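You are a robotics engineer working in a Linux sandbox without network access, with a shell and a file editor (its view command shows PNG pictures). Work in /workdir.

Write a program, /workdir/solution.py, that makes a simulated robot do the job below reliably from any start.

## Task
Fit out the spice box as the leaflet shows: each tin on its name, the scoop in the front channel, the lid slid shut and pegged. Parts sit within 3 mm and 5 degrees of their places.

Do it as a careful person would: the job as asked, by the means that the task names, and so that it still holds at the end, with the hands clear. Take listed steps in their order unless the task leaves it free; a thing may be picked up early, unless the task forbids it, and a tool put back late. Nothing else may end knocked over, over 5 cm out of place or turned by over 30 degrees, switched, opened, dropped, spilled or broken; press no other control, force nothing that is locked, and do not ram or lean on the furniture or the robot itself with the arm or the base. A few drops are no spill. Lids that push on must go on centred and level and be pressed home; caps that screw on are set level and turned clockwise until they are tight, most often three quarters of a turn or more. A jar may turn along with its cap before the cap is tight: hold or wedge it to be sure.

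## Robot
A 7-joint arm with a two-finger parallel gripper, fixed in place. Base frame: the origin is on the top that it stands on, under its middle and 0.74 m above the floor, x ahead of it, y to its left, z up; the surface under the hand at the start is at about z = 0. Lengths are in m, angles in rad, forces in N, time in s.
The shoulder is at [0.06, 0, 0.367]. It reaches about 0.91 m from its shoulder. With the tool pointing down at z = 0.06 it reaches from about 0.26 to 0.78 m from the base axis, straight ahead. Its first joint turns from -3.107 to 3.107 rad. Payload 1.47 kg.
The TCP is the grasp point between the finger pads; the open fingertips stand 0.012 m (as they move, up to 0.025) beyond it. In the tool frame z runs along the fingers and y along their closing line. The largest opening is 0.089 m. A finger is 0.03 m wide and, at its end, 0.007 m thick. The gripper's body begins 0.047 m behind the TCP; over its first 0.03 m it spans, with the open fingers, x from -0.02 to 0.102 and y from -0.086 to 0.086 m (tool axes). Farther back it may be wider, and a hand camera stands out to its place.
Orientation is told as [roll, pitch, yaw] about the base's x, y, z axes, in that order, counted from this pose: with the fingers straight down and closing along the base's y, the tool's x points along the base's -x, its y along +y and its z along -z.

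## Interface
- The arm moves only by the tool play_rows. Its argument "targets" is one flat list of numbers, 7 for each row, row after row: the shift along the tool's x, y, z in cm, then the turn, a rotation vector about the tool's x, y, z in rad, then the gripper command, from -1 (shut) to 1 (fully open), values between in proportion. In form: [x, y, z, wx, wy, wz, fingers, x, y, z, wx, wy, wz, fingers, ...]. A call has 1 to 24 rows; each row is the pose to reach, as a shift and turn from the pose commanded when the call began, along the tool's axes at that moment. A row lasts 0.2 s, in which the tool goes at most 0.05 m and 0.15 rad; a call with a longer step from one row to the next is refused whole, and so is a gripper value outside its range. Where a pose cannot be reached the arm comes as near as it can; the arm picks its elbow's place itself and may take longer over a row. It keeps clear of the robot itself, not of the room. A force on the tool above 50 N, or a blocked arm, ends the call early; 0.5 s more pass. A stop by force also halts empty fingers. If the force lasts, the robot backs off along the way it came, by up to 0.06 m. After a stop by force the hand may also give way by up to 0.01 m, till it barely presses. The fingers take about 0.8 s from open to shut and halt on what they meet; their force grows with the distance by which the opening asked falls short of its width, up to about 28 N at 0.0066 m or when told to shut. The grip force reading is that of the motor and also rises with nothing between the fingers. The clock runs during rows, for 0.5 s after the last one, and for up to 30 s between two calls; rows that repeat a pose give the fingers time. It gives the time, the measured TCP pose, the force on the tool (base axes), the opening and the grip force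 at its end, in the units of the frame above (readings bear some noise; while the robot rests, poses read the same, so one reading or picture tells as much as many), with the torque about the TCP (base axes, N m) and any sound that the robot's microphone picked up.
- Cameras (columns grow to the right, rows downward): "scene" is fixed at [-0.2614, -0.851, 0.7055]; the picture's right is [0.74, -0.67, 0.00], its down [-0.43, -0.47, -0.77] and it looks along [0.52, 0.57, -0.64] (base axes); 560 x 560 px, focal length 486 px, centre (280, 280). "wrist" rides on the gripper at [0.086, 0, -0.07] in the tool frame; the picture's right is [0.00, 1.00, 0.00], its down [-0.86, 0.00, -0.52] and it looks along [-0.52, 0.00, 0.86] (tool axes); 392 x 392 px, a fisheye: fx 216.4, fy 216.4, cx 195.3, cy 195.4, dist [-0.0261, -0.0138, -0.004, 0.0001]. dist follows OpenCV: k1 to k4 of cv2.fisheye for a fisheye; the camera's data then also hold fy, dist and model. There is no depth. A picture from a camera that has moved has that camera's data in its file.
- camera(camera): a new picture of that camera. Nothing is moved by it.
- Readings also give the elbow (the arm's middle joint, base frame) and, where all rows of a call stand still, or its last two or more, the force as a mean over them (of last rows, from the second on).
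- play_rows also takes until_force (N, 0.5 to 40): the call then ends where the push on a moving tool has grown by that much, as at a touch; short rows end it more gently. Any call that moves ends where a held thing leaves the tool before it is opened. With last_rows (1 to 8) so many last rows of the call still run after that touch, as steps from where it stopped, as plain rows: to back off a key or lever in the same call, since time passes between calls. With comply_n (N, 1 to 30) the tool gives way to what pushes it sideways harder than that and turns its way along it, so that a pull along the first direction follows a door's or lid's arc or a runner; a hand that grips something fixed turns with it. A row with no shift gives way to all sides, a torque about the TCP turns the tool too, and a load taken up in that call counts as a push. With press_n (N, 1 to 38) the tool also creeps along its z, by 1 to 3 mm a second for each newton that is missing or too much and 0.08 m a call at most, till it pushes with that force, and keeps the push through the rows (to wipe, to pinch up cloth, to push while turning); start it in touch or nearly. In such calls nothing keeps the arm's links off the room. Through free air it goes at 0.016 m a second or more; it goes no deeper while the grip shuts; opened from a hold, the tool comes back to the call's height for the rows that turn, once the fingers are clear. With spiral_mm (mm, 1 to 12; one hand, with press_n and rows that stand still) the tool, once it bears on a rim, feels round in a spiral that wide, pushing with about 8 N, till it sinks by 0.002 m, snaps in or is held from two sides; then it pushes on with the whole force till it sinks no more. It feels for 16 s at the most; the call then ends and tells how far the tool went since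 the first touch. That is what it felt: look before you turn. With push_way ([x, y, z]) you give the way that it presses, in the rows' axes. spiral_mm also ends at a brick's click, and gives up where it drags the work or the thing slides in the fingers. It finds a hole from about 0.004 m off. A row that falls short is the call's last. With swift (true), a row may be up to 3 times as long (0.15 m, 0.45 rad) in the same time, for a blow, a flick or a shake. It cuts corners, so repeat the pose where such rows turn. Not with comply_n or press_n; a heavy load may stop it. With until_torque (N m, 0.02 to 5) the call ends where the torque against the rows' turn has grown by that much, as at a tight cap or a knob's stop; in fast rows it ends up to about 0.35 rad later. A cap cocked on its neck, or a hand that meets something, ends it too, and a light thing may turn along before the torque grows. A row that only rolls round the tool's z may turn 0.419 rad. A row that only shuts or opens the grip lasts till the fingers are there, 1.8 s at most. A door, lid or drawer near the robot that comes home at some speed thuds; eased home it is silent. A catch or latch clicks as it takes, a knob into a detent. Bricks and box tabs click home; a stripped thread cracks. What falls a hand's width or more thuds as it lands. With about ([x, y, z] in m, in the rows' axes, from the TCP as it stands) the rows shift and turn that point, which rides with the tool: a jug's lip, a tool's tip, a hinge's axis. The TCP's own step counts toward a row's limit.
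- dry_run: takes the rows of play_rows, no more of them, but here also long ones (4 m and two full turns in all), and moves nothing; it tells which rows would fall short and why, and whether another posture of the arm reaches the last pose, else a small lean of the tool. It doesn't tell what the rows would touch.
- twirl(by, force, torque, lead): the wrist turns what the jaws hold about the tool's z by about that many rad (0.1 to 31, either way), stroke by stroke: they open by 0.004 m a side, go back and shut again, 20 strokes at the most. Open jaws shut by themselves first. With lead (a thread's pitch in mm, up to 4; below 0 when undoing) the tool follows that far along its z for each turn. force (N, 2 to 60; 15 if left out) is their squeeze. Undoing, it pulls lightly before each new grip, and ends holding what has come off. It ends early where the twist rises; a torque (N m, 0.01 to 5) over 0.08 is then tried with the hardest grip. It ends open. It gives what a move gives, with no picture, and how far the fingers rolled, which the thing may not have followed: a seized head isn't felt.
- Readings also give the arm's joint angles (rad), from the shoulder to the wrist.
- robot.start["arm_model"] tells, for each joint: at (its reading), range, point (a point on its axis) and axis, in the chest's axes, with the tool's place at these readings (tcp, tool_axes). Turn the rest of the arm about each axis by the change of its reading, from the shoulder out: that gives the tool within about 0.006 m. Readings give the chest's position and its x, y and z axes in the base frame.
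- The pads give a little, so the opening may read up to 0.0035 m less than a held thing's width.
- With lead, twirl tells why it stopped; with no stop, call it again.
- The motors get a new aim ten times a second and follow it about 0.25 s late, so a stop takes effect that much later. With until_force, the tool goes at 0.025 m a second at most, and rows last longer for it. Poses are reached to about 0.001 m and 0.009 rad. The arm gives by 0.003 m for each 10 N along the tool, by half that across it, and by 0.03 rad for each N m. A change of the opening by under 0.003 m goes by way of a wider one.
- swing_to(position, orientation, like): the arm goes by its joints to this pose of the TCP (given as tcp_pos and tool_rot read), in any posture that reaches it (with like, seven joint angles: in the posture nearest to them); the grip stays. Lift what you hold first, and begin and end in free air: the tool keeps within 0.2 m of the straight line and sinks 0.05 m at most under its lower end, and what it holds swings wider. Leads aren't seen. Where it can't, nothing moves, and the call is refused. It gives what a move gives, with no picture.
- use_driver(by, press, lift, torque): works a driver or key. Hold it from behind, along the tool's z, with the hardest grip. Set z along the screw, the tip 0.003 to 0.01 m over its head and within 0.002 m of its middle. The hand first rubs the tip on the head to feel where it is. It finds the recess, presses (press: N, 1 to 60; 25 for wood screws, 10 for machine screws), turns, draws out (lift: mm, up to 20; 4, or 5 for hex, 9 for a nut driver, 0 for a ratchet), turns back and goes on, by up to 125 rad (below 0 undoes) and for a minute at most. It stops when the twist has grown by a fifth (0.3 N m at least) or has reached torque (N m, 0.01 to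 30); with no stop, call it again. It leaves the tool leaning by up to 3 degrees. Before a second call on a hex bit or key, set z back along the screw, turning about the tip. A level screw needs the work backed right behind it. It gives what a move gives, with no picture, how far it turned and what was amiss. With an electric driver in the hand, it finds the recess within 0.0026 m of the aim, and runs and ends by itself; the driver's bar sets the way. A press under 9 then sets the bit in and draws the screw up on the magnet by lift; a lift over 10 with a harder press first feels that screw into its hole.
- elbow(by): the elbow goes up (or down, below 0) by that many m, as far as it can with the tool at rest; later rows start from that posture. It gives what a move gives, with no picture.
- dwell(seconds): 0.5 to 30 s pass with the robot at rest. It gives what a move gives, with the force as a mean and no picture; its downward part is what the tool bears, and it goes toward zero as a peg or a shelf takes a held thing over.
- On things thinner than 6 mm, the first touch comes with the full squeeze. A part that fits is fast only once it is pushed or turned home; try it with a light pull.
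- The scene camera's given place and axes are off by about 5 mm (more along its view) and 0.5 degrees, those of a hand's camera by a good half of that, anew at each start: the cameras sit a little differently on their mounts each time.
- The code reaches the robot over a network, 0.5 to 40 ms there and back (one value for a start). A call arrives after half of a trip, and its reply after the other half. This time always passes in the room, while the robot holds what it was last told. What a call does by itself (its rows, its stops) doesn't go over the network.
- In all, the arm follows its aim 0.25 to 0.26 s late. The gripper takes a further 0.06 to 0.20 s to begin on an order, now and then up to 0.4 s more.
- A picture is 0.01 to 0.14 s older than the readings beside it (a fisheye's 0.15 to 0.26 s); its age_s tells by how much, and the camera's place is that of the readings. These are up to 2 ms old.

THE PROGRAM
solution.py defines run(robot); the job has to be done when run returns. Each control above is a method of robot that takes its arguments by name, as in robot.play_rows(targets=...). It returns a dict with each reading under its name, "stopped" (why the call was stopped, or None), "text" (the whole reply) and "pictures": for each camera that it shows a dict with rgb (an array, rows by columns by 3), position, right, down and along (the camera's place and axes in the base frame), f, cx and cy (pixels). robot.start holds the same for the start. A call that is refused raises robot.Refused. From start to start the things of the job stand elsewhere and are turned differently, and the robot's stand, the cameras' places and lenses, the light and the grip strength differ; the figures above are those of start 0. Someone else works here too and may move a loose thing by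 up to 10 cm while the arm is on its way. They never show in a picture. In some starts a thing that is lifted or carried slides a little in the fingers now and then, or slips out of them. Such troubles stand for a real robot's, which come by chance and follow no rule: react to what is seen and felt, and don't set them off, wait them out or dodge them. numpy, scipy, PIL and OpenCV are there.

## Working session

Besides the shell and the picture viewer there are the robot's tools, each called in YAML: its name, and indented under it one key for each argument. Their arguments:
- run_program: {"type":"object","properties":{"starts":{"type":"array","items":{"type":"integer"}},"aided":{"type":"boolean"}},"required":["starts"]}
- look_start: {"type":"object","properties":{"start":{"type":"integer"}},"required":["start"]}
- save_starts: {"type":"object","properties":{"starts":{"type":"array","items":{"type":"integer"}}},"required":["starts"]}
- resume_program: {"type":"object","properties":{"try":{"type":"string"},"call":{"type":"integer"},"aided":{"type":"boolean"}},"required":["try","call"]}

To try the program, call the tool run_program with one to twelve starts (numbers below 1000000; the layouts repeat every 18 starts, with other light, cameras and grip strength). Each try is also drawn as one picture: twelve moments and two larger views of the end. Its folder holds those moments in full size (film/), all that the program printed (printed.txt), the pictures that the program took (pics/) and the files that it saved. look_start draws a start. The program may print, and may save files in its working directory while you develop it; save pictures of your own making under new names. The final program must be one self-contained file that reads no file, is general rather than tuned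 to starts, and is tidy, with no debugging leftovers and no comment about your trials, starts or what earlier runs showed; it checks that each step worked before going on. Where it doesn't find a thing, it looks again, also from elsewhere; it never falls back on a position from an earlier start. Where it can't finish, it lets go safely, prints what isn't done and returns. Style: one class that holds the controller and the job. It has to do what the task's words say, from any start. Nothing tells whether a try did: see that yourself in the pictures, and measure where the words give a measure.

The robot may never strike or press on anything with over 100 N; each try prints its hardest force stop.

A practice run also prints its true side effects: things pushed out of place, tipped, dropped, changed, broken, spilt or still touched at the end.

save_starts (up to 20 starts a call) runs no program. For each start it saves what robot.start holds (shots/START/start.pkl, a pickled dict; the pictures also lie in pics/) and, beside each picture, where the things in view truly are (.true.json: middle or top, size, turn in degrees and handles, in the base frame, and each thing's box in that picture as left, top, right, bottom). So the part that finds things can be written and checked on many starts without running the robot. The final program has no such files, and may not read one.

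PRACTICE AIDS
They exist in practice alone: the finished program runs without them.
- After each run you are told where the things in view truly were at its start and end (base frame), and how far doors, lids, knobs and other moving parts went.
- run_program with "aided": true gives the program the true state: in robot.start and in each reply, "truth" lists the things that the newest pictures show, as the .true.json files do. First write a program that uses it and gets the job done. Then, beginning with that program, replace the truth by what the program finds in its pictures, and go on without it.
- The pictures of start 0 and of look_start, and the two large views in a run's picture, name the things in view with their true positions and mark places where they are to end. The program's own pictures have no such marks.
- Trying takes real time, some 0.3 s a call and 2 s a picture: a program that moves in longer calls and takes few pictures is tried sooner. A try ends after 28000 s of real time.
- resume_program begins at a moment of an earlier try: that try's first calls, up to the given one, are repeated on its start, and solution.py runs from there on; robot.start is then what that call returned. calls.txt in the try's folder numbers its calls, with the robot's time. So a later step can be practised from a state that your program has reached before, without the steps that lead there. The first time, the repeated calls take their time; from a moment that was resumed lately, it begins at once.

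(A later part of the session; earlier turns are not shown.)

```bash
cd /workdir && sed -n 370,701p src/job.py
```

```text
    def feel_down(self, seat, depth, step):
        """Lower the held part to within a depth of its seat; where it catches, try a few steps to each side."""
        ring_out = [(0, 1), (0, -1), (1, 0), (-1, 0), (1, 1), (-1, -1), (-1, 1), (1, -1), (0, 2), (0, -2), (2, 0), (-2, 0)]
        aim, lowest = seat, 1.0
        while True:
            self.touch(self.hand_for(frame((0, 0, depth - 0.004 if depth > 0.02 else -0.005)) @ aim), 1.2, 0.002)
            left = self.depth_left(seat)
            self.note('down', self.held, inv(seat) @ self.held_pose())
            if left < depth:
                return aim
            if left < lowest - 0.002:
                lowest, centre, nudges = left, aim, list(ring_out)
            if not nudges:
                raise Trouble(f'the {self.held} does not go in')
            aim = mm(*step * seat[:2, :2] @ nudges.pop(0)) @ centre
            self.move(frame((0, 0, 0.0025)) @ self.hand)
            self.settle(self.hand_for(frame((0, 0, left + 0.0025)) @ aim))

    def gauge(self, name, seat):
        """Feel how a divider sits in the fingers, against the low wall and the high wall that it goes between."""
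        way, reach, low, gap = {'long divider': ((-1, 0, 0), 82.3, 58, 0.75), 'short divider': ((0, 1, 0), 54, 54, 0.55)}[name]
        way = np.array(way, float)

        def at(shift, z):
            return self.hand_for(mm(*way * shift + (0, 0, z - 10)) @ seat)

        def correct(change):
            self.carried = inv(self.hand) @ self.box @ change @ self.held_pose()

        def drop(shift, z):
            """How much lower than thought the divider hangs where it comes down on a wall's top."""
            self.move(at(shift, 10 + self.depth_left(seat) / MM), step=0.01)
            if not self.touch(at(shift, z - 15), 1.0, 0.002):
                raise Trouble(f"the {name} did not meet the box's wall")
            return 10 + self.depth_left(seat) / MM - z

        for _ in range(3):
            back = drop(-10, low)
            if abs(back) < 1.2:
                break
            self.move(frame((0, 0, 0.03)) @ self.hand, step=0.01)
            front = drop(7, 69)
            middle = frame(self.held_pose()[:3, 3])
            correct(mm(z=-(front + back) / 2) @ middle @ twist(np.r_[0, 0, 0, np.cross((0, 0, 1), way) * (front - back) / (2 * reach - 8)]) @ inv(middle))
            self.note('gauge', round(back, 1), round(front, 1))
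            self.move(at(7, 82), step=0.01)
        self.move(at(-10, low + 3))
        if not self.touch(at(8, low + 3), 0.7, 0.001):
            raise Trouble(f"the {name} did not meet the box's wall")
        shift = gap - (self.held_pose() - seat)[:3, 3] @ way / MM
        self.note('wall', round(back, 1), round(shift, 1))
        correct(mm(*way * shift))
        self.settle(at(0, low + 3))

    def slot_in(self, name, seat):
        """Put a divider down between its ribs."""
        for aside in (0, 0.8, -0.8):
            self.line_up(mm(z=85) @ seat)
            self.gauge(name, seat @ mm(y=aside))
            aim = self.feel_down(seat @ mm(y=aside), 0.0455 if name == 'long divider' else 0.042, 0.7)
            for force in (3, 6, 10):
                self.touch(self.hand_for(mm(z=-3) @ aim), force)
                self.note('home', inv(seat) @ self.held_pose())
                if self.depth_left(seat) < 0.002:
                    return self.let_go()
            self.move(frame((0, 0, 0.085 - self.depth_left(seat))) @ self.hand, step=0.008)
        raise Trouble(f'the {name} does not go down')

    def set_down(self, aim):
        """Shift a part that stands near its seat right over it, and let it go."""
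        self.move(mm(z=1.2) @ self.hand)
        self.settle(self.hand_for(frame((0, 0, self.depth_left(aim))) @ aim), 0.3 * MM)
        self.touch(mm(z=-3) @ self.hand, 1.2, 0.001)
        self.let_go()

    def lower_in(self, name, seat):
        """Lower a tin or the scoop into the box until it stands."""
        self.line_up(mm(z=75 if name in TINS else 48) @ seat)
        self.settle(self.hand_for(mm(z=54 if name in TINS else 26) @ seat), 0.6 * MM)
        aim = self.feel_down(seat, 0.008, 1.5 if name in TINS else 0.8)
        if np.abs((self.held_pose() - aim)[:2, 3]).max() > 0.6 * MM:
            self.set_down(aim)
        else:
            self.let_go()

    def in_groove(self):
        """Whether the hand holds the lid with its nose in the box."""
        x, y, z = self.held_pose()[:3, 3]
        return self.held == 'lid' and -0.005 < x < RUN_UP - 0.005 and abs(y) < 0.008 and 0.05 < z < 0.066

    def start_lid(self, seat):
        """Bring the lid in between the side walls with its nose dipped, let the low wall lift it level, and push it into the groove."""
        def at(out, up):
            return frame((out, 0, up * MM)) @ seat

        for up in (4.5, 7, 2.5, 4.5):
            self.move(frame((0, 0, max(0, 0.015 - self.depth_left(seat)))) @ self.hand, step=0.008)
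            self.line_up(at(RUN_UP, 16))
            knob, nose = apply(self.carried, MM * np.array([(0, 0, 20), (-90, 0, 0)]))
            dip = frame(knob, pitch=np.copysign(3.5 * DEG, nose[0])) @ frame(-knob)
            self.settle(self.hand_for(at(RUN_UP, up + 5.5)) @ dip)
            self.touch(self.hand_for(at(0.172, up + 5.5)) @ dip, 8, 0.002)
            self.note('porch', inv(seat) @ self.held_pose(), self.state['ft_force'])
            if self.held_pose()[0, 3] - seat[0, 3] < 0.178:
                self.move(self.hand_for(at(0.172, 0)) @ dip, step=0.002)
                self.gripped = self.carried = inv(dip) @ self.carried
                self.touch(self.hand_for(at(0.135, 0.3)), 8, 0.002)
                view, level = self.look(), self.carried
                self.check_hold(view)
                runs = self.lid_runs(view)
                self.note('entered', runs, inv(seat) @ self.held_pose(), self.state['ft_force'])
                if runs and self.held_pose()[0, 3] - seat[0, 3] < 0.15 and turn_of(self.held_pose()) < 4.5 * DEG:
                    self.carried = level
                    return
            self.back_out()
        raise Trouble('the lid does not enter its groove')

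    def lid_runs(self, view):
        """Track the box; False if the lid shoves it instead of sliding in it."""
        before = self.box
        self.track_box(view)
        return self.box[:3, 0] @ self.state['ft_force'] < 5.5 and np.linalg.norm((self.box - before)[:3, 3]) < 0.006

    def back_out(self):
        """Draw the lid out of its groove."""
        self.touch(self.box @ frame((RUN_UP + 0.004 - self.held_pose()[0, 3], 0, 0)) @ inv(self.box) @ self.hand, 14, 0.004)

    def slide_lid(self, seat):
        """Slide the lid home by stages, each checked by eye and by feel."""
        if not self.in_groove():
            self.start_lid(seat)
        for _ in range(12):
            out = self.held_pose()[0, 3] - seat[0, 3]
            goal = -0.003 if out < 0.03 else max(out - 0.062, 0.015)
            step = frame((goal - out, -self.held_pose()[1, 3], 0))
            self.move(mm(z=np.clip(0.25 * self.state['ft_force'][2], -1, 1)) @ self.hand, rest=1)
            self.touch(self.box @ step @ inv(self.box) @ self.hand, 6 if goal > 0 else 12, 0.004)
            runs = self.lid_runs(self.look())
            self.note('slide', runs, inv(seat) @ self.held_pose(), self.box, self.state['ft_force'])
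            if goal < 0 and self.held_pose()[0, 3] - seat[0, 3] < 0.002:
                return self.let_go()
            if not runs and goal > 0:
                break
        raise Trouble('the lid jams in its groove')

    def push_peg(self, seat):
        """Feel the peg's height on the lid, then put it through the lid into the box's hole."""
        self.line_up(mm(-10, 0, 50) @ seat)
        if not self.touch(self.hand_for(mm(-10, 0, 12) @ seat), 1.0, 0.002):
            raise Trouble('the peg did not meet the lid')
        self.carried = inv(self.hand) @ frame((0, 0, 0.02 - self.depth_left(seat))) @ self.hand @ self.carried
        self.move(self.hand_for(mm(-10, 0, 23) @ seat))
        self.settle(self.hand_for(mm(z=23) @ seat), 0.3 * MM)
        aim = self.feel_down(seat, 0.017, 1.2)
        for force in (3, 8, 15):
            self.touch(self.hand_for(mm(z=-2) @ aim), force, 0.002)
            self.note('peg', inv(seat) @ self.held_pose(), self.state['ft_force'])
            if self.depth_left(seat) < 0.002:
                break
        if self.depth_left(seat) > 0.008:
            raise Trouble('the peg does not go in')
        self.let_go()

    def press(self, point, force, shift=(0, 0, 0)):
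        """Press the shut fingertips on a point of the box's frame and drag them by a shift; returns how much higher than the point they bore."""
        stands = [self.box @ frame(point, yaw) @ mm(z=finger_reach(0)) for yaw in (0, np.pi)]
        goal = min(stands, key=lambda T: self.strain(T) + 0.1 * turn_of(inv(self.hand) @ T))
        self.opening = 0.0
        self.travel(goal @ mm(z=45))
        self.settle(goal @ mm(z=12))
        self.touch(goal @ mm(z=-3), force, 0.002)
        high = (self.hand - goal)[2, 3]
        self.note('press', round(high / MM, 1), np.round(np.array(shift) / MM, 1), self.state['ft_force'])
        if np.any(shift) and high < 0.004:
            end = frame(self.box[:3, :3] @ shift) @ self.hand
            self.play([self.hand] * 4 + self.route([end], step=0.0015)[:18] + [end] * 2, press_n=force)
        self.move(self.hand @ mm(z=50), step=0.012)
        return high

    def seated(self, name, seat):
        """Look at a part's seat; the part's pose in the box's frame, or None if it is not there."""
        model, height = SHAPES[name], 0.19 if name in ('lid', 'long divider') else 0.12 if name in TINS else 0.15
        self.fitted.append((model, seat))
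        try:
            for _ in range(2):
                view = self.look_at(apply(self.box @ seat, model.middle), angles(self.hand)[0], height, 8)
                if self.see_box(view):
                    break
        finally:
            self.fitted.pop()
        others = [(SHAPES['box'], self.box)] + self.contents()
        if name == 'scoop':
            fits = [self.fit(model, self.greyest(self.box @ seat, view), [view], (0.2, 0.2, 0.2, 0, 0, 2), others, reaches=(2, 1.5))]
        else:
            fits = [self.fit(model, self.box @ mm(x) @ seat, [view], (2, 2, 0.5, 0, 0, 2 * bool(model.period)), others, reaches=(4, 3, 2, 1.5))
                    for x in ((0, 4, 8) if name == 'lid' else (0,))]
        (edges, paints), T = max(((self.support(model, T, [view], others), T) for T in fits), key=lambda f: f[0][0])
        T = self.relettering(name, T, view) if name in TINS else T
        self.note('seated', name, round(edges, 2), round(paints, 2), inv(self.box @ seat) @ T)
        return inv(self.box) @ T if edges > 0.55 and (name in DIVIDERS or paints > 0.1) or name not in DIVIDERS and min(edges, paints) > 0.35 else None

    def make_good(self, name, place, seat):
        """Check that a part is in its place, and bring it there if it is a little off."""
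        if name == 'peg':
            if abs(self.press(apply(place, np.array([0, 0, 36 * MM])), 8) + 0.001) > 0.003:
                raise Trouble('the peg is not home')
            return
        seat = place if name == 'scoop' else seat
        for tries_left in (2, 1, 0):
            pose = self.seated(name, seat)
            if pose is None:
                raise Trouble(f'the {name} is not in its place')
            off, spin = (pose - seat)[:3, 3] * (1, 1, 0), angles(inv(seat) @ pose)[0] * (name in TINS)
            if name in DIVIDERS or np.linalg.norm(off) < (0.0018 if tries_left else 0.0028) and (abs(spin) < 3.2 * DEG or not tries_left):
                return
            if tries_left and name == 'scoop':
                self.press(apply(place, MM * np.array([-25, 1, 12])) + (off[0], 1.5 * max(0, off[1]), 0), 4, -1.35 * off)
            elif tries_left:
                turn = frame(yaw=0.85 * spin)
                self.take(name, self.box @ frame(off) @ seat @ turn, grip(inv(turn) @ self.grasp.T, *JAWS[name][1:]))
                (self.slide_lid if name == 'lid' else self.set_down)(seat)
        raise Trouble(f'the {name} does not stay in its place')

    def make_room(self):
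        """If the robot's plate or column is in the way of the lid's run-up, slide the box round until it is not."""
        rim = MM * np.array([p for p in lattice(np.linspace(-96, 96, 13), np.linspace(-81, 81, 11), [0]) if abs(p[0]) > 95 or abs(p[1]) > 80])

        def room(T):
            start = T @ frame((RUN_UP + 0.002, 0, 0))
            return min(plate_gap(apply(start, rim * (0.98, 0.93, 1))), radius(start[:3, 3]) - 0.18)

        for _ in range(3):
            if room(self.box) > 0.006:
                return
            middle, yaw = self.box[:3, 3], angles(self.box)[0]
            gap = self.free_table([self.look_at(middle, bearing(middle) + turn * DEG, 0.3, 5) for turn in (90, 180, 270)] + self.overview, 'box')
            shifts = lattice(np.arange(-0.12, 0.121, 0.01), np.arange(-0.12, 0.121, 0.01), np.arange(-120, 121, 6) * DEG)
            for dx, dy, turn in sorted(shifts, key=lambda s: np.hypot(s[0], s[1]) + 0.1 * abs(s[2])):
                way = [frame(middle + np.array([dx, dy, 0]) * min(1, 2 * s), yaw + turn * s * s) for s in np.linspace(1, 0.125, 8)][::-1]
                if room(way[-1]) > 0.022 and all(gap(apply(T, rim)).min() > 0.006 and plate_gap(apply(T, rim)) > 0.004 for T in way):
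                    break
            else:
                raise Trouble('there is no room to slide the lid in')
            grips = [mm(-3.5, y, 78, turn) for y in (-76, 76) for turn in (0, 180)]
            grip = min(grips, key=lambda g: max(self.strain(T @ g) for T in [self.box] + way) + 20 * max(0, 0.09 - plate_gap((self.box @ g)[None, :3, 3])))
            self.note('room', way[-1], grip)
            self.opening = 0.02
            self.travel(self.box @ grip @ mm(z=60))
            before = self.box
            if not self.see_box(self.look()) or np.linalg.norm((self.box - before)[:3, 3]) > 0.005:
                continue
            self.settle(self.box @ grip @ mm(z=22))
            if not self.touch(self.box @ grip, 5):
                self.fingers(0)
                for T in way:
                    self.move(T @ grip, step=0.008)
                self.box = way[-1]
                self.fingers(0.02)
            self.move(self.hand @ mm(z=50), step=0.015)
            self.see_box(self.look_at(self.box[:3, 3], angles(self.hand)[0], 0.2))
            self.note('moved', self.box)

    def fit_part(self, name, place):
        if name == 'lid':
            self.make_room()
        seat = self.fetch(name, place)
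        if name == 'lid':
            self.slide_lid(seat)
        elif name == 'peg':
            self.push_peg(seat)
        elif 'divider' in name:
            self.slot_in(name, seat)
        else:
            self.lower_in(name, seat)
        self.make_good(name, place, seat)
        self.fitted.append((SHAPES[name], place))
        self.last_seen, self.blocked = None, []

    def recover(self, place, again=False):
        """Draw the hand back, empty it, and see where the box is now."""
        if self.held and self.in_groove():
            self.back_out()
        if not self.held and self.opening == 0 and self.state['width'] > 0.002:
            self.fingers(min(self.state['width'] + 0.006, OPEN))
        if not self.held:
            self.go(self.hand @ mm(z=30), step=0.012)
        free = self.go(frame((0, 0, max(0.0, self.clear_height(self.hand) - self.hand[2, 3]))) @ self.hand, step=0.012)
        if self.box is not None and (again or not free):
            self.escape()
        if self.held:
            self.set_aside(self.held, place)
        if self.box is not None:
            self.see_box(self.look_at(self.box[:3, 3], angles(self.hand)[0], 0.22, 5))

    def prepare(self):
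        views = self.survey()
        self.find_box(views)
        self.find_walls(views)
        self.take_stock(views)
        self.make_room()

    def persist(self, action, place=None, tries=8):
        """Do one step, starting it afresh after a mishap; True once it has worked."""
        for _ in range(tries):
            try:
                action()
                return True
            except (Trouble, self.robot.Refused) as trouble:
                print(f'Mishap: {trouble}.')
                self.note('TROUBLE', trouble)
            for again in (False, True):
                try:
                    self.recover(place, again)
                    break
                except (Trouble, self.robot.Refused) as trouble:
                    print(f'Mishap: {trouble}.')
                    self.note('TROUBLE', trouble)
        return False

    def run(self):
        if self.fitted or self.persist(self.prepare):
            for name, place in STEPS[len(self.fitted):]:
                self.checkpoint()
                if not self.persist(lambda: self.fit_part(name, place), place):
                    break
        with suppress(Trouble, self.robot.Refused):
            if self.held:
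                self.touch(frame((0, 0, -self.hand[2, 3])) @ self.hand, 2, 0.005)
                self.let_go(self.grasp.wide)
            self.go(frame((0, 0, 0.08)) @ self.hand)
        left = [name for name, _ in STEPS[len(self.fitted):]]
        print('Not done: ' + ', '.join(left) + '.' if left else 'The spice box is fitted out, shut and pegged.')
```

```bash
cd /workdir && cat src/arm.py
```

```text
    def __init__(self, robot):
        self.robot = robot
        self.state = robot.start
        self.opening = OPEN
        self.mount = np.eye(4)      # correction of the wrist camera's given frame
        self.box = None
        self.room = []              # (model, pose) of the leaflet and the walls, once seen
        self.fitted = []            # (model, pose in the box's frame)
        self.boards = []            # (model, pose)
        self.clips = []             # (model, pose) of the holders that dividers were taken from
        self.overview = []
        self.emptied = []           # spots that were cleared after the overview was taken
        self.parked = []            # spots where a part was laid down or lost since
        self.blocked = []           # poses of the hand at which taking a part has failed
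        self.held = None            # name of the part in the fingers
        self.grasp = None           # how it was taken
        self.gripped = None         # its pose in the hand's frame, as taken
        self.carried = None         # the same as last measured
        self.label = None           # how the name on the tin of this step looked
        self.standing = None        # pose of a divider that was stood on end
        self.ceiling = 0.0          # height to keep above meanwhile
        self.last_seen = None       # where the part of this step left the fingers

    # --------------------------------------------------------------------- arm

    @property
    def hand(self):
        return frame(self.state['tcp_pos'], *self.state['tool_rot'][::-1])

    def rows(self, poses):
        back, out, turn = inv(self.hand), [], np.zeros(3)
        for T in poses:
            step = back @ T
            short = Rotation.from_matrix(step[:3, :3]).as_rotvec()
            long = short * (1 - 2 * np.pi / max(np.linalg.norm(short), 1e-6))
            turn = min(short, long, key=lambda w: np.linalg.norm(w - turn)) if short.any() else short
            out += [*(100 * FLIP * step[:3, 3]), *(FLIP * turn), 2 * self.opening / OPEN - 1]
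        return [float(v) for v in out]

    def play(self, poses, **options):
        """Run the poses as rows; False if the call was stopped."""
        self.state = self.robot.play_rows(targets=self.rows(poses), **options)
        if self.held and (self.state['width'] < 0.5 * self.grasp.width or 'left the tool' in (self.state['stopped'] or '')):
            raise Trouble(f'the {self.part_with()} slipped out of the fingers')
        return not self.state['stopped']

    def part_with(self):
        """Note that the held part is no longer in the fingers, and where that happened; returns its name."""
        name, self.held = self.held, None
        self.last_seen = apply(self.hand @ self.carried, SHAPES[name].middle) * (1, 1, 0)
        self.parked.append(self.last_seen)
        return name

    def route(self, goals, height=None, step=0.04, turn=0.12):
        """Poses along the way to each goal: round the robot's column, with the wrist turning the way it is free to.

        With a height, the hand rises to it before it goes across. Its lean changes straight
        from one direction to the other, since a lean that circles would wind the wrist up.
        """
        def numbers(T, near):
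            ahead = frame(yaw=-bearing(T[:3, 3])) @ T
            return np.r_[T[:3, 3], near + wrap(angles(righted(ahead))[0] - near), lean_of(ahead)[:2]]

        def turns(leg):
            about_z = Rotation.from_rotvec(np.outer(bearing(leg), (0, 0, 1))), Rotation.from_rotvec(np.outer(leg[:, 3], (0, 0, 1)))
            return about_z[0] * Rotation.from_rotvec(np.c_[leg[:, 4:], np.zeros(len(leg))]) * about_z[1]

        joints = self.state['joint angles']
        here, poses = numbers(self.hand, np.pi - joints[4] - joints[6]), []
        for T in goals:
            goal = numbers(T, np.pi)
            if abs(wrap(goal[3] - here[3])) < 0.1:
                goal = numbers(T, here[3])
            stops = [goal]
            if height and (np.hypot(*(goal - here)[:2]) > 0.02 or np.abs(goal - here)[3:].max() > 0.2):
                stops = [np.r_[q[:2], max(q[2], height), q[3:]] for q in (here, goal)] + stops
            for stop in stops:
                leg = np.linspace(here, stop, 61)
                if np.hypot(*(stop - here)[:2]) > 0.1:
                    least = np.minimum(np.linspace(radius(here), radius(stop), 61) + 0.1 * np.sin(np.linspace(0, np.pi, 61)), 0.25)
                    leg[:, :2] = AXIS + (leg[:, :2] - AXIS) * np.maximum(1, least / radius(leg))[:, None]
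                gaps = np.linalg.norm(np.diff(leg[:, :3], axis=0), axis=1) / step, (turns(leg[1:]) * turns(leg[:-1]).inv()).magnitude() / turn
                cost = np.r_[0, np.cumsum(np.maximum(*gaps))]
                for at in np.linspace(0, cost[-1], int(np.ceil(cost[-1] - 1e-6)) + 1)[1:]:
                    q = np.array([[np.interp(at, cost, column) for column in leg.T]])
                    poses.append(twist(np.r_[q[0, :3], turns(q).as_rotvec()[0]]))
                here = stop
        return poses or [goals[-1]]

    def go(self, goal, height=None, step=0.04, rest=0, **options):
        """Move to a pose; False if something stopped the hand on the way."""
        poses = self.route([goal], height, min(step, 0.028) if self.held else step, 0.09 if self.held else 0.12)
        poses += poses[-1:] * rest
        while poses:
            n = len(poses) if len(poses) <= 24 else 20
            if not self.play(poses[:n], **options) or np.linalg.norm((self.hand - poses[n - 1])[:3, 3]) > 0.015:
                return False
            poses = poses[n:]
        return True

    def move(self, goal, height=None, **options):
        if not self.go(goal, height, **options):
            raise Trouble(f"the arm did not get to {np.round(goal[:3, 3], 3)}: {self.state['stopped'] or 'it fell short'}")

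    def clear_height(self, goal):
        """The height at which the hand and its load pass over everything on the way to a goal, the leaflet too."""
        floor = max(self.ceiling, 0.115 if self.held == 'lid' else 0.085 if self.held else 0.1)
        points = np.vstack([hand_points(self.opening), self.load()])
        height = max(floor - (points @ T[2, :3]).min() for T in [self.hand] + self.route([goal]))
        leaflet = [thing for thing in self.room if thing[0] is not WALL]
        while height < 0.33 and any(self.collides(T, self.opening, leaflet, 0.02, self.load())
                                    for T in self.route([goal], height, 0.02) if T[2, 3] > height - 0.001):
            height += 0.025
        return height

    def unwind(self, ways, out=0.33):
        """Swing to a pose high up at one of some bearings, with the elbow up and the wrist unwound."""
        for way in map(float, ways):
            with suppress(self.robot.Refused):
                self.state = self.robot.swing_to(position=[float(v) for v in perch(way, out)], orientation=[0, 0, float(wrap(way + np.pi))],
                                                 like=[way, -0.5, 0, 2.4, 0, 1.2, 0])
                return

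    def escape(self):
        """Work the hand upward by whatever way is open, then swing the arm into an easy posture over the box."""
        for _ in range(8):
            out = [frame(apply(frame(yaw=bearing(self.hand[:3, 3]) + turn), np.array([0.05, 0, 0.04]))) for turn in (0, 1, -1, 2, -2)]
            steps = (shift @ self.hand for shift in [mm(z=60)] + out if self.hand[2, 3] < 0.34)
            step = next((T for T in steps if not self.collides(T, self.opening, self.room, 0.01) and self.in_reach([T])), None)
            if step is None or not self.go(step, step=0.02):
                break
        self.unwind(bearing(self.box[:3, 3]) + np.array([0, 0.3, -0.3, 0.6, -0.6]))
        self.note('unwound', np.round(self.state['joint angles'], 2))

    def straighten(self):
        """Bring a hand that leans far upright, and set the arm right if its wrist has flipped or its elbow has sunk."""
        stuck = False
        if tilt_of(self.hand) > 0.5:
            height = max(self.clear_height(righted(self.hand)), self.hand[2, 3])
            upright = frame((0, 0, height - self.hand[2, 3])) @ righted(self.hand)
            stuck = not (self.in_reach(self.route([upright], height, 0.05, 0.3)) and self.go(upright, height))
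        if stuck or abs(self.state['joint angles'][4]) > 2 or self.state['elbow'][2] < 0.33:
            self.escape()

    def travel(self, goal):
        """A longer move above everything, which ends with the elbow up and comes down by feel."""
        if self.box is not None and turn_of(inv(goal) @ self.hand) > 0.2:
            self.straighten()
        height = self.clear_height(goal)
        above = frame((0, 0, max(0, height - goal[2, 3]))) @ goal
        if np.hypot(*(goal - self.hand)[:2, 3]) > 0.02 or turn_of(inv(goal) @ self.hand) > 0.2 or self.hand[2, 3] > above[2, 3]:
            self.move(above, height)
            side = np.cross([*(goal[:2, 3] - AXIS) / radius(goal[:3, 3]), 0], self.state['elbow'] - np.r_[AXIS, 0])[2]
            if abs(side) > 0.09 and radius((goal @ mm(z=250))[:3, 3]) > 0.23 and tilt_of(goal) < 0.5:
                self.state = self.robot.elbow(by=0.3)
        if np.linalg.norm((self.hand - goal)[:3, 3]) > 0.002:
            self.move(goal, step=0.015, until_force=4)

    def load(self):
        """Points of the held part in the hand's frame."""
        return apply(self.carried, SHAPES[self.held].hull) if self.held else np.zeros((0, 3))

    def settle(self, goal, within=0.4 * MM):
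        """Creep up on a pose until the readings agree with it."""
        for _ in range(7):
            free = self.go(goal, step=0.015, rest=2, until_force=4)
            miss = (self.hand - goal)[:3, 3]
            if np.linalg.norm(miss) > (0.01 if free else 0.004):
                raise Trouble(f"the hand did not get to {np.round(goal[:3, 3], 3)}: {self.state['stopped']}")
            if not free or np.abs(miss[:2]).max() < within and abs(miss[2]) < 2 * within and turn_of(inv(goal) @ self.hand) < 0.009:
                break

    def touch(self, goal, force, step=0.003):
        """Go slowly toward a pose; True if the hand met something."""
        met = not self.go(goal, step=step, until_force=force)
        self.play([self.hand] * 2)
        return met

    def fingers(self, opening):
        self.opening = opening
        self.play([self.hand])
        self.play([self.hand] * 2)

    def in_reach(self, poses):
        return len(poses) <= 24 and 'every row is in reach' in self.robot.dry_run(targets=self.rows(poses))['text']

    def reachable(self, goals, opening):
        """Whether the arm can travel to the first of some poses and go on through the others."""
        before, self.opening = self.opening, opening
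        able = self.in_reach(self.route(goals[:1], self.clear_height(goals[0]), 0.15, 0.7) + goals[1:])
        self.opening = before
        return able

    def strain(self, T):
        """How awkward a pose is for the arm: 0 is easy, and from 10 on it is not worth asking for."""
        p, up, shoulder = T[:3, 3], T[:3, 2], np.r_[AXIS, 0.367]
        radial = np.r_[(p[:2] - AXIS) / radius(p), 0]
        reach = p + 0.247 * up - 0.076 * radial - shoulder
        span = np.linalg.norm(reach)
        steep = min(1.3, 0.22 - np.arcsin(reach[2] / span) + np.arccos(np.clip((span + 0.0347 / span) / 0.7024, -1, 1)))
        # Leaning toward the forearm's own line takes the wrist through its dead centre, where it may flip.
        inward = -up @ radial
        flips = inward > np.cos(steep) - 0.04 and abs(np.cross(radial, up)[2]) < 0.6 * inward
        out = radial if flips else np.cos(steep) * radial - (0, 0, np.sin(steep))
        out = out - up * (out @ up)
        out /= np.linalg.norm(out)
        wrist = p + 0.247 * up - 0.076 * out
        return (np.interp(np.arccos(np.clip(-out @ T[:3, 0], -1, 1)) / DEG, (90, 130, 152, 160), (0, 0.3, 2, 10))
                + np.interp(np.linalg.norm(wrist - shoulder), (0.06, 0.09, 0.15, 0.61, 0.645, 0.655), (10, 1.5, 0, 0, 1, 10))
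                + 4 * flips + 10 * within(wrist[None], self.room, 0.07)[0])

    @staticmethod
    def collides(T, opening, things, margin, load=np.zeros((0, 3))):
        return within(apply(T, np.vstack([hand_points(opening), load])), things, margin).any()
```

```bash
cd /workdir && cat src/geom.py
```

```text
"""Fit out the spice box: dividers, tins, scoop, sliding lid and peg."""
from contextlib import suppress
from functools import cache
from itertools import chain, islice, permutations, product, takewhile
from operator import itemgetter
from types import SimpleNamespace

import cv2
import numpy as np
from scipy.ndimage import gaussian_filter1d
from scipy.spatial.transform import Rotation

MM = 1e-3
DEG = np.pi / 180
first = itemgetter(0)

# The hand's frame is the tool's, turned so that it matches the base frame when
# the fingers point down: z runs up the fingers, y along their closing line, and
# the camera stands out along -x.
FLIP = np.array([-1.0, 1.0, -1.0])
AXIS = np.array([0.06, 0.0])
OPEN = 0.0889
PLATE = (np.array([-0.14, -0.125, 0.07]), np.array([0.14, 0.225, 0.10]))

# Materials as log(R/G), log(G/B) and log brightness against the gripper's white body.
PAINTS = {
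    'table': (-0.07, 0.035, -0.45), 'board': (0.19, 0.40, -0.1), 'wood': (0.36, 0.31, -0.5),
    'brass': (0.26, 0.82, -0.4), 'white': (0.02, 0.0, 0.2), 'black': (0.06, 0.0, -1.0),
    'red': (0.88, 0.10, -0.7), 'yellow': (0.24, 1.25, -0.3), 'purple': (0.40, -0.48, -0.6),
    'green': (-0.44, 0.48, -0.6)}
# Tins by cell, in the leaflet's order: the back row, then the front row.
TINS = {'turmeric': 'yellow', 'chilli': 'red', 'cumin': 'wood',
        'kokum': 'purple', 'salt': 'white', 'coriander': 'green'}
# Each divider's length, the places of its notches and the height of the edge that they open to, in mm.
DIVIDERS = {'long divider': (164.6, (-28.5, 28.5), 44), 'short divider': (108, (0,), 0)}
CELLS = [(-3.5 + 57 * i, 17.1 + 28.5 * j) for j in (1, -1) for i in (-1, 0, 1)]


def frame(p=(0, 0, 0), yaw=0.0, pitch=0.0, roll=0.0):
    T = np.eye(4)
    T[:3, :3] = Rotation.from_euler('xyz', [roll, pitch, yaw]).as_matrix()
    T[:3, 3] = p
    return T


def mm(x=0.0, y=0.0, z=0.0, yaw=0.0, pitch=0.0, roll=0.0):
    """A frame given in millimetres and degrees."""
    return frame((x * MM, y * MM, z * MM), yaw * DEG, pitch * DEG, roll * DEG)


def twist(x):
    T = np.eye(4)
    T[:3, :3] = Rotation.from_rotvec(x[3:]).as_matrix()
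    T[:3, 3] = x[:3]
    return T


def unit(vectors):
    return vectors / (np.linalg.norm(vectors, axis=-1, keepdims=True) + 1e-12)


def inv(T):
    return np.linalg.inv(T)


def apply(T, points):
    return points @ T[:3, :3].T + T[:3, 3]


def local(T, points):
    """Points in a frame's own axes."""
    return (points - T[:3, 3]) @ T[:3, :3]


def angles(T):
    """Yaw, pitch and roll."""
    return Rotation.from_matrix(T[:3, :3]).as_euler('xyz')[::-1]


def turn_of(T):
    return np.arccos(np.clip((np.trace(T[:3, :3]) - 1) / 2, -1, 1))


def tilt_of(T):
    return np.arccos(np.clip(T[2, 2], -1, 1))


def lean_of(T):
    """The shortest turn from the vertical to a frame's z, as a rotation vector."""
    return np.cross((0, 0, 1), T[:3, 2]) / np.sinc(tilt_of(T) / np.pi)


def righted(T):
    """A frame with its lean taken out."""
    return frame(T[:3, 3], angles(twist(np.r_[0, 0, 0, -lean_of(T)]) @ T)[0])


def wrap(angle):
    return (angle + np.pi) % (2 * np.pi) - np.pi


def bearing(p):
    return np.arctan2(p[..., 1] - AXIS[1], p[..., 0] - AXIS[0])


def radius(p):
    return np.hypot(p[..., 0] - AXIS[0], p[..., 1] - AXIS[1])


def perch(way, out=0.33):
    """A point high over the table, at a bearing from the robot."""
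    return np.array([AXIS[0] + out * np.cos(way), out * np.sin(way), 0.36])


def lattice(xs, ys, zs):
    return np.array([(x, y, z) for x in xs for y in ys for z in zs], float)


def ring(r, z, n, x=0.0, y=0.0):
    a = np.arange(n) * 2 * np.pi / n
    return np.stack([x + r * np.cos(a), y + r * np.sin(a), np.full(n, z, float)], 1)


def outline(x0, x1, y0, y1, z):
    """The four sides of a level rectangle, without its corners."""
    return ([((x0 + 2, y, z), (x1 - 2, y, z)) for y in (y0, y1)]
            + [((x, y0 + 2, z), (x, y1 - 2, z)) for x in (x0, x1)])


def shape(lines=(), circles=(), blocks=(), drums=(), inside=(), outside=(), faces=(), step=10.0, period=360):
    """A thing's model from measures in mm, about the middle of its underside.

    Lines and circles (r, z, x) are its edges; those of faces (normal, lines) show only from
    in front. Blocks (low, high) and upright drums (r, z0, z1) are its body. Inside and outside
    list (points, paints) that should and should not be seen there. It looks the same after a
    turn by period degrees.
    """
    mid, half, normals = [], [], []
    for normal, group in [((0, 0, 0), lines), *faces]:
        for a, b in np.array(group, float):
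            n = max(1, round(np.linalg.norm(b - a) / step))
            mid += [a + (b - a) * (k + 0.5) / n for k in range(n)]
            half += [(b - a) / (2 * n)] * n
            normals += [normal] * n
    for r, z, x in circles:
        rim = ring(r, 0, int(np.clip(r * 1.6, 8, 32)))
        mid += list(rim + (x, 0, z))
        half += list(np.cross((0, 0, 1), rim) * 2.5 / len(rim))
        normals += [(0, 0, 0)] * len(rim)
    spots = [(np.array(points, float) * MM, paints.split(), sign)
             for sign, group in ((1, inside), (-1, outside)) for points, paints in group]
    hull = MM * np.vstack([(0, 0, 0), *mid, *(lattice(*zip(low, high)) for low, high in blocks),
                           *(ring(r, z, 16) for r, *ends in drums for z in ends)])
    return SimpleNamespace(mid=np.array(mid) * MM, half=np.array(half) * MM, normals=np.array(normals), spots=spots,
                           blocks=np.array(blocks, float) * MM, drums=np.array(drums, float) * MM,
                           period=period * DEG, hull=hull, middle=(hull.min(0) + hull.max(0)) / 2)


def slab(x, y, top):
    """A plain obstacle, by its half sides and the height of its top."""
    return shape(blocks=[((-x, -y, -300), (x, y, top))])


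def box_shape(empty):
    lines = outline(-95.5, 95.5, -80.5, 80.5, 69)[:3] + outline(-86.6, 77, -71.6, 71.6, 69)[:3]
    lines += [((x, -68, 58.1), (x, 68, 58.1)) for x in (79.5, 95.5)]
    lines += [((-80, y, 54.2), (75, y, 54.2)) for y in (-37.5, -43.4)]
    inside = [(lattice((-70, -25, 25, 70), (-76, 76), (69,)), 'wood'),
              (lattice((-91, 88), (-55, -20, 20, 55), (58,)), 'wood')]
    if empty:
        for (x, y), paint in zip(CELLS, TINS.values()):
            if paint != 'wood':
                lines += outline(x - 21, x + 21, y - 8, y + 8, 10.7)
                inside.append((lattice((x - 15, x, x + 15), (y - 4, y + 4), (11,)), paint + ' brass' * (paint == 'yellow')))
    walls = [((-95, 72, 0), (95, 80, 68.5)), ((-95, -80, 0), (95, -72, 68.5)), ((-95, -80, 0), (-87, 80, 68.5)),
             ((80, -80, 0), (95, 80, 57.5)), ((-87, -43, 0), (80, -38, 53.5)), ((-87, -72, 0), (80, -43, 37.5)),
             ((-95, -80, 0), (95, 80, 9.5))]
    return shape(lines, [(3.5, 58.1, 87.5)], walls, inside=inside, step=12)


def running(model, axis):
    """A model with only those of its edges that run along an axis."""
    keep = np.abs(model.half).argmax(1) == axis
    return SimpleNamespace(**{**vars(model), 'mid': model.mid[keep], 'half': model.half[keep], 'normals': model.normals[keep]})


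def grown(model, by):
    """A model's body with a margin all round."""
    return SimpleNamespace(blocks=[(low - by, high + by) for low, high in model.blocks], drums=[drum + (by, -by, by) for drum in model.drums])


def divider_shape(length, notches, mouth):
    end, back = length / 2, 44 - mouth
    cuts = np.r_[-end, [n + d for n in notches for d in (-3, 3)], end].reshape(-1, 2)
    lines = [((x, y - 0.6, 44), (x, y + 0.6, 44)) for x in (-end, end) for y in (-0.9, 0, 0.9)]
    for y in (-2.4, 2.4):
        lines += [((a + 3, y, mouth), (b - 3, y, mouth)) for a, b in cuts] + [((3 - end, y, back), (end - 3, y, back))]
        lines += [((x, y, 8), (x, y, 42)) for x in (-end, end)]
        lines += [((x, y, 22 + (mouth - 22) * 0.1), (x, y, 22 + (mouth - 22) * 0.8)) for x in cuts.ravel()[1:-1]]
    halves = [sorted((22, z + 0.3 - z / 73)) for z in (mouth, back)]
    blocks = [((a + 0.3, -2.1, z0), (b - 0.3, 2.1, z1)) for (z0, z1), spans in zip(halves, (cuts, [(-end, end)])) for a, b in spans]
    along = np.linspace(-end + 6, end - 6, 6)
    return shape(lines, blocks=blocks, period=180, inside=[(lattice(along, (0,), (6, 22, 40)), 'wood')],
                 outside=[(lattice((-end - 9, end + 9), (0,), (10, 25, 40)), 'wood'),
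                          (np.r_[lattice(along[1:-1], (-22, 22), (30,)), lattice(along[1:-1], (0,), (-9, 53))], 'wood')])


def tin_shape(paint):
    paints = paint + ' brass' * (paint == 'yellow')
    return shape(circles=[(23.3, 29.6, 0), (23.3, 0.4, 0), (6.6, 45.7, 0)], drums=[(23.4, 0.6, 29.5), (6.9, 34, 45.6)], period=0,
                 inside=[(np.r_[ring(17, 24, 10), ring(17, 7, 5)], paints), (ring(3, 43, 4), 'brass yellow')],
                 outside=[(np.r_[ring(33, 20, 12), ring(18, -9, 6), ring(18, 39, 6)], paint)])


def scoop_shape():
    """The scoop is shiny: a face that is seen aslant mirrors what the scoop lies on."""
    faces = [((0, 0, up), outline(-54.5, 19, -5.4, 5.4, 6 + 5.5 * up)[:3] + outline(20, 54.5, -10.3, 10.3, 6 + 6 * up)[:2]
              + [((20, 6.5 * side, 6 + 6 * up), (20, 10 * side, 6 + 6 * up)) for side in (-1, 1)]
              + [((55, -7, 0.8), (55, 7, 0.8))]) for up in (-1, 1)]
    faces += [((0, 0, 1), outline(23.4, 48, -7.9, 7.9, 12)[:3])]
    faces += [((0, side, 0), [((x0, y * side, z), (x1, y * side, z)) for x0, x1, y in ((-52, 17, 5.5), (22, 53, 10.4)) for z in (0.4, 11.6)]
               + [((x, y * side, 2), (x, y * side, 10)) for x, y in ((-54.5, 5.5), (54.5, 10.4))]) for side in (-1, 1)]
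    return shape(faces=faces, step=6,
                 blocks=[((-54, -5.1, 1), (20, 5.1, 11)), ((20.5, -10, 0.4), (54.5, 10, 1.4)),
                         ((20.5, -10, 0.4), (54.2, -9, 11.6)), ((20.5, 9, 0.4), (54.2, 10, 11.6))],
                 inside=[(lattice(range(-48, 20, 12), (0,), (7,)), 'black table white'),
                         (np.r_[lattice((26, 37, 49), (-6, 0, 6), (7,)), lattice(range(-48, 20, 12), (0,), (7,))], 'black')],
                 outside=[(np.r_[lattice(range(-48, 10, 14), (-14, 14), (7,)), lattice((28, 46), (-20, 20), (7,))], 'black'),
                          (lattice((-64, 64), (0,), (7,)), 'black')])


SHAPES = {
    'empty box': box_shape(True),
    'box': box_shape(False),
    **{name: divider_shape(*measures) for name, measures in DIVIDERS.items()},
    'scoop': scoop_shape(),
    'lid': shape(outline(-90, 93.7, -75, 75, 5)[:2] + [((93.7, -72, 5), (93.7, 72, 5)), ((-93.7, -68, 3), (-93.7, 68, 3))],
                 [(10.1, 26.7, 0), (3.5, 5, 85.2)], [((-90, -74.5, 0), (93.3, 74.5, 4.6))], [(10.4, 14, 26.6)], step=12, period=180,
                 inside=[(lattice((-82, -40, 40, 76), (-64, -30, 30, 64), (5,)), 'wood'), (ring(5, 26, 5), 'brass yellow')],
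                 outside=[(np.r_[lattice((-60, 0, 60), (-83, 83), (5,)), lattice((-102, 102), (-50, 0, 50), (5,))], 'wood')]),
    'peg': shape(circles=[(6.35, 35.2, 0), (6.3, 18.8, 0), (2, 1, 0)], drums=[(6.9, 19.2, 34.8), (3, 2, 18)], period=0,
                 inside=[(np.r_[ring(3, 33, 4), ring(3, 24, 4)], 'brass yellow board'),
                         (np.r_[ring(3, 33, 4), ring(3, 24, 4), ring(1, 15, 2), ring(1, 8, 2)], 'brass yellow')],
                 outside=[(ring(17, 30, 8), 'brass yellow')]),
    'block': shape(outline(-15, 15, -15, 15, 19), [(3.5, 19, 0)], [((-15, -15, 0), (15, 15, 18.6))], step=6, period=90,
                   inside=[(ring(10, 19, 8), 'board')], outside=[(ring(1, 19, 3), 'board table')]),
    'leaflet': shape([((-200, -96, 1), (200, -96, 1))], step=25,
                     blocks=[((-214, -96 + 0.725 * z, z), (214, 100, z + 27)) for z in range(0, 265, 27)],
                     inside=[([(x, -96 + 0.725 * z, z) for x in (-200, 200) for z in (10, 60, 110, 160)], 'white'),
                             (lattice(range(-180, 181, 40), (-89,), (10,)), 'white'),
                             (lattice(range(-180, 181, 40), (-110,), (1,)), 'table board')],
                     outside=[([(x, -96 + 0.725 * z, z) for x in (-222, 222) for z in (10, 60)], 'white')]),
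    **{name: tin_shape(paint) for name, paint in TINS.items()}}

CLIPS = {name: shape(blocks=[((x - 6.5, -9, 0), (x + 6.5, 9, 13)) for x in (-at, at)]) for name, at in zip(DIVIDERS, (60, 35))}
WALL = shape(blocks=[((-20, -2000, 0), (500, 2000, 800))])
GROOVE = shape(blocks=[((-86.6, y, 58), (95, y, 64.5)) for y in (-71.6, 71.6)])
SOLID_BOX = slab(95.5, 80.5, 69)
TABLE = (slab(1000, 1000, -1), np.eye(4))
ROBOT = (shape(blocks=[np.array(PLATE) / MM]), np.eye(4))

# Per kind of part: the opening to come down with, the width held and the opening that lets go.
JAWS = {'long divider': (0.022, 0.0048, 0.012), 'short divider': (0.022, 0.0048, 0.012),
        'scoop': (0.026, 0.012, 0.0152), 'lid': (0.040, 0.021, 0.036), 'peg': (0.026, 0.014, 0.024),
        **dict.fromkeys(TINS, (0.030, 0.014, 0.019))}
# Where on the pads a part may be held: the cost, and the mm off their middle and in from their ends.
FIRM_PADS = [(0, 0, 11), (0.3, 0, 7), (0.6, 0, 4), (0.9, 0, 2.6), (0.6, 8, 7), (0.6, -8, 7), (1.2, 12, 3), (1.2, -12, 3)]
SLIGHT_PADS = [(1.8, 0, 1.4)] + [(cost, side * aside, depth) for side in (-1, 1) for cost, aside, depth in
                                 ((0.5, 10, 9), (0.9, 12, 9), (1, 12, 5), (1.5, 14, 7), (1.8, 14, 4), (1.8, 10, 1.5), (2.4, 13.5, 1.5))]
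# The job's steps: each part and its place in the box's frame.
STEPS = [('long divider', mm(-3.5, 17.1, 10)), ('short divider', mm(-32, 17.1, 10, 90)), ('short divider', mm(25, 17.1, 10, 90)),
         *[(name, mm(x, y, 10)) for name, (x, y) in zip(TINS, CELLS)],
         ('scoop', mm(-3.5, -57.5, 38)), ('lid', mm(2.3, 0, 58.1)), ('peg', mm(87.5, 0, 43.1))]
RUN_UP = 0.19

KINDS = {'long divider': 'divider', 'short divider': 'divider', 'scoop': 'scoop', 'lid': 'lid', 'peg': 'peg', **dict.fromkeys(TINS, 'tin')}
# (pitch, roll) in degrees: the ways that each kind rests on a flat top, and others in which it may lean on something.
RESTS = {'divider': [(0, 0), (0, 90)], 'tin': [(0, 0), (90, 0), (136, 0), (180, 0)], 'lid': [(0, 0)],
         'scoop': [(0, 0), (0, 90), (0, -90), (0, 180)], 'peg': [(0, 0), (90, 0), (180, 0)]}
LEANS = {'divider': [(p, r) for p in (0, -16, 16, -35, 35) for r in (0, 30, 60, 90) if p or r % 90] + [(-90, 0), (90, 0)],
         'tin': [(25, 0), (55, 0)], 'lid': [(12, 0), (28, 0), (0, 12), (0, 28)],
         'scoop': [(p, r) for p in (-22, 22) for r in (0, -90, 90, 180)], 'peg': [(30, 0), (60, 0)]}


def laid(name, pitch, roll, z=0.0):
    """A part's pose at some angles in degrees, with its middle over the origin and its lowest point at z mm."""
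    T = mm(pitch=pitch, roll=roll)
    T[:3, 3] = (*-apply(T, SHAPES[name].middle)[:2], z * MM - apply(T, SHAPES[name].hull)[:, 2].min())
    return T


def pinches(name, pose):
    """(cost, frame, width, twists) for each place where a part can be held as it lies.

    The frame lies midway between the pads, its y along their closing line. By the twists
    (degrees) that line may be off about x, for the pads to square the part as they shut.
    """
    kind = KINDS[name]
    if kind == 'divider':
        end, notches = DIVIDERS[name][0] / 2, DIVIDERS[name][1]
        xs = [side * x for x in ((0, 14) if end > 60 else (16,)) + (end - 26, end - 14) for side in (-1, 1)]
        yaw, pitch, roll = angles(pose)
        flat, steep = abs(np.sin(roll)), abs(np.cos(roll))
        lower_edge = inv(pose) @ frame(apply(pose, SHAPES[name].middle), yaw, pitch) @ mm(z=2.4 * flat - 22 * steep)
        return ([(abs(x) / 100, mm(x, 0, z), 0.0048, (0,)) for x in set(xs) for z in (10, 22, 34)]
                + [(0.5 + abs(x) / 40, lower_edge @ mm(x), round(0.044 * flat + 0.0048 * steep, 4), (0,))
                   for x in (0, -12, 12, -18, 18, -32, 32, -42, 42) if flat > 0.78 and abs(pitch) < 1 and min(abs(x - n) for n in notches) > 11])
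    if kind == 'scoop':
        return [(abs(x + 11) / 20, mm(x, 0, 6, roll=roll), 0.012, (0, -14, 14, -24, 24))
                for x in (-40, -25, -11, 2) for roll in (0, 90)]
    rounds = {'tin': [(0, 19, 0.047), (0, 12, 0.047), (0.6, 41, 0.014), (1.2, 44.5, 0.014)], 'lid': [(0, 21, 0.021)], 'peg': [(0, 24, 0.014), (0, 30, 0.014)]}
    lengthwise = [(1.5, mm(z=18, roll=90), 0.036, (0,))] * (kind == 'peg')
    if kind == 'tin' and 0.5 < tilt_of(pose) < 2.6:
        lengthwise = [(2, frame(yaw=np.arctan2(pose[2, 1], pose[2, 0])) @ mm(out, 0, 15, roll=90), 0.03, (0,)) for out in (17, 23.5)]
    return [(cost, mm(z=z, yaw=yaw), width, (0,)) for cost, z, width in rounds[kind] for yaw in range(0, 180, 15)] + lengthwise


@cache
def landings(name):
    """The costs and the poses of the ways to let a part go on the table; a cost tells the work that is left after it.

    A divider that stands on end leans on a wall of the box, which is taken to begin at x = 0.
    """
    kind = KINDS[name]
    if kind == 'divider':
        ways = [(0, laid(name, 0, 0))] + [(10, laid(name, 0, side * roll)) for roll in (70, 90, 110, 180) for side in (-1, 1)]
        lean = 7 if name == 'long divider' else 12
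        ways += [(4, mm(-2.5 - 69 * np.tan(lean * DEG), 0, 0.5, pitch=lean) @ mm(yaw=yaw) @ laid(name, pitch, 0)) for pitch in (-90, 90) for yaw in (-90, 90)]
    elif kind == 'scoop':
        rolls = {0: 0, 20: 0.4, 40: 1, 90: 6, 105: 6.5, 115: 7, 180: 13}
        ways = [(cost + pitch / 25, laid(name, pitch, sign * roll)) for roll, cost in rolls.items() for sign in (-1, 1) for pitch in (0, 10, 20)]
    else:
        tilts = {'tin': {0: 0, 12: 0.3, 24: 0.6, 36: 1.2, 75: 6.5, 90: 6, 105: 6.5, 136: 12}, 'lid': {0: 0},
                 'peg': {60: 1, 75: 0.4, 90: 0, 105: 0.4, 120: 1}}[kind]
        ways = [(cost, laid(name, tilt, 0) @ mm(yaw=yaw)) for tilt, cost in tilts.items() for yaw in range(0, 360 if tilt else 1, 15)]
    return tuple(map(np.array, zip(*ways)))


def on_end(name, T):
    return KINDS[name] == 'divider' and abs(T[2, 0]) > 0.9


def grip(T, width, wide, held=None):
    """A way to take a part: the hand's pose in its frame before and after the fingers shut, and their openings."""
    return SimpleNamespace(T=T, held=T if held is None else held, width=width, wide=wide)


def within(points, things, margin):
    """Which points lie inside the things, these being grown by a margin."""
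    out = np.zeros(len(points), bool)
    for model, pose in things:
        p = local(pose, points)
        for low, high in model.blocks:
            out |= ((p > low - margin) & (p < high + margin)).all(1)
        for r, z0, z1 in model.drums:
            out |= (np.hypot(*p[:, :2].T) < r + margin) & (p[:, 2] > z0 - margin) & (p[:, 2] < z1 + margin)
    return out


def plate_gap(points):
    """How far the nearest of these points is from the robot's plate, seen from above."""
    over = np.maximum(PLATE[0][:2] - points[..., :2], points[..., :2] - PLATE[1][:2])
    return (np.linalg.norm(np.maximum(over, 0), axis=-1) + np.minimum(over.max(-1), 0)).min(-1)


def finger_reach(opening):
    """How far the fingertips stand beyond the TCP, in mm; they move on an arc."""
    return np.sqrt(55 ** 2 - max(opening / 2 / MM - 9, 0) ** 2) - 30


@cache
def hand_points(opening):
    """Points all over the fingers, the gripper's body and the camera, in the hand's frame."""
    w, tip, across = opening / 2 / MM, -finger_reach(opening), np.linspace(-15, 15, 7)
    return MM * np.vstack([
        lattice(across, (-w - 7, -w, w, w + 7), (tip, tip + 5)),
        lattice(across, (-w - 14.5, -w - 7, -w, w, w + 7, w + 14.5), tip + np.arange(9, 42, 8)),
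        lattice((-15, 15), (-w - 38, -w - 20, w + 20, w + 38), (33, 47)),
        lattice((-33, 0, 33), (-57, 0, 57), (47, 80, 120, 160, 220, 270)), lattice((-108, -75, -45), (-26, 0, 26), (43, 70, 95))])


class Trouble(Exception):
    """A step did not go as planned."""
```

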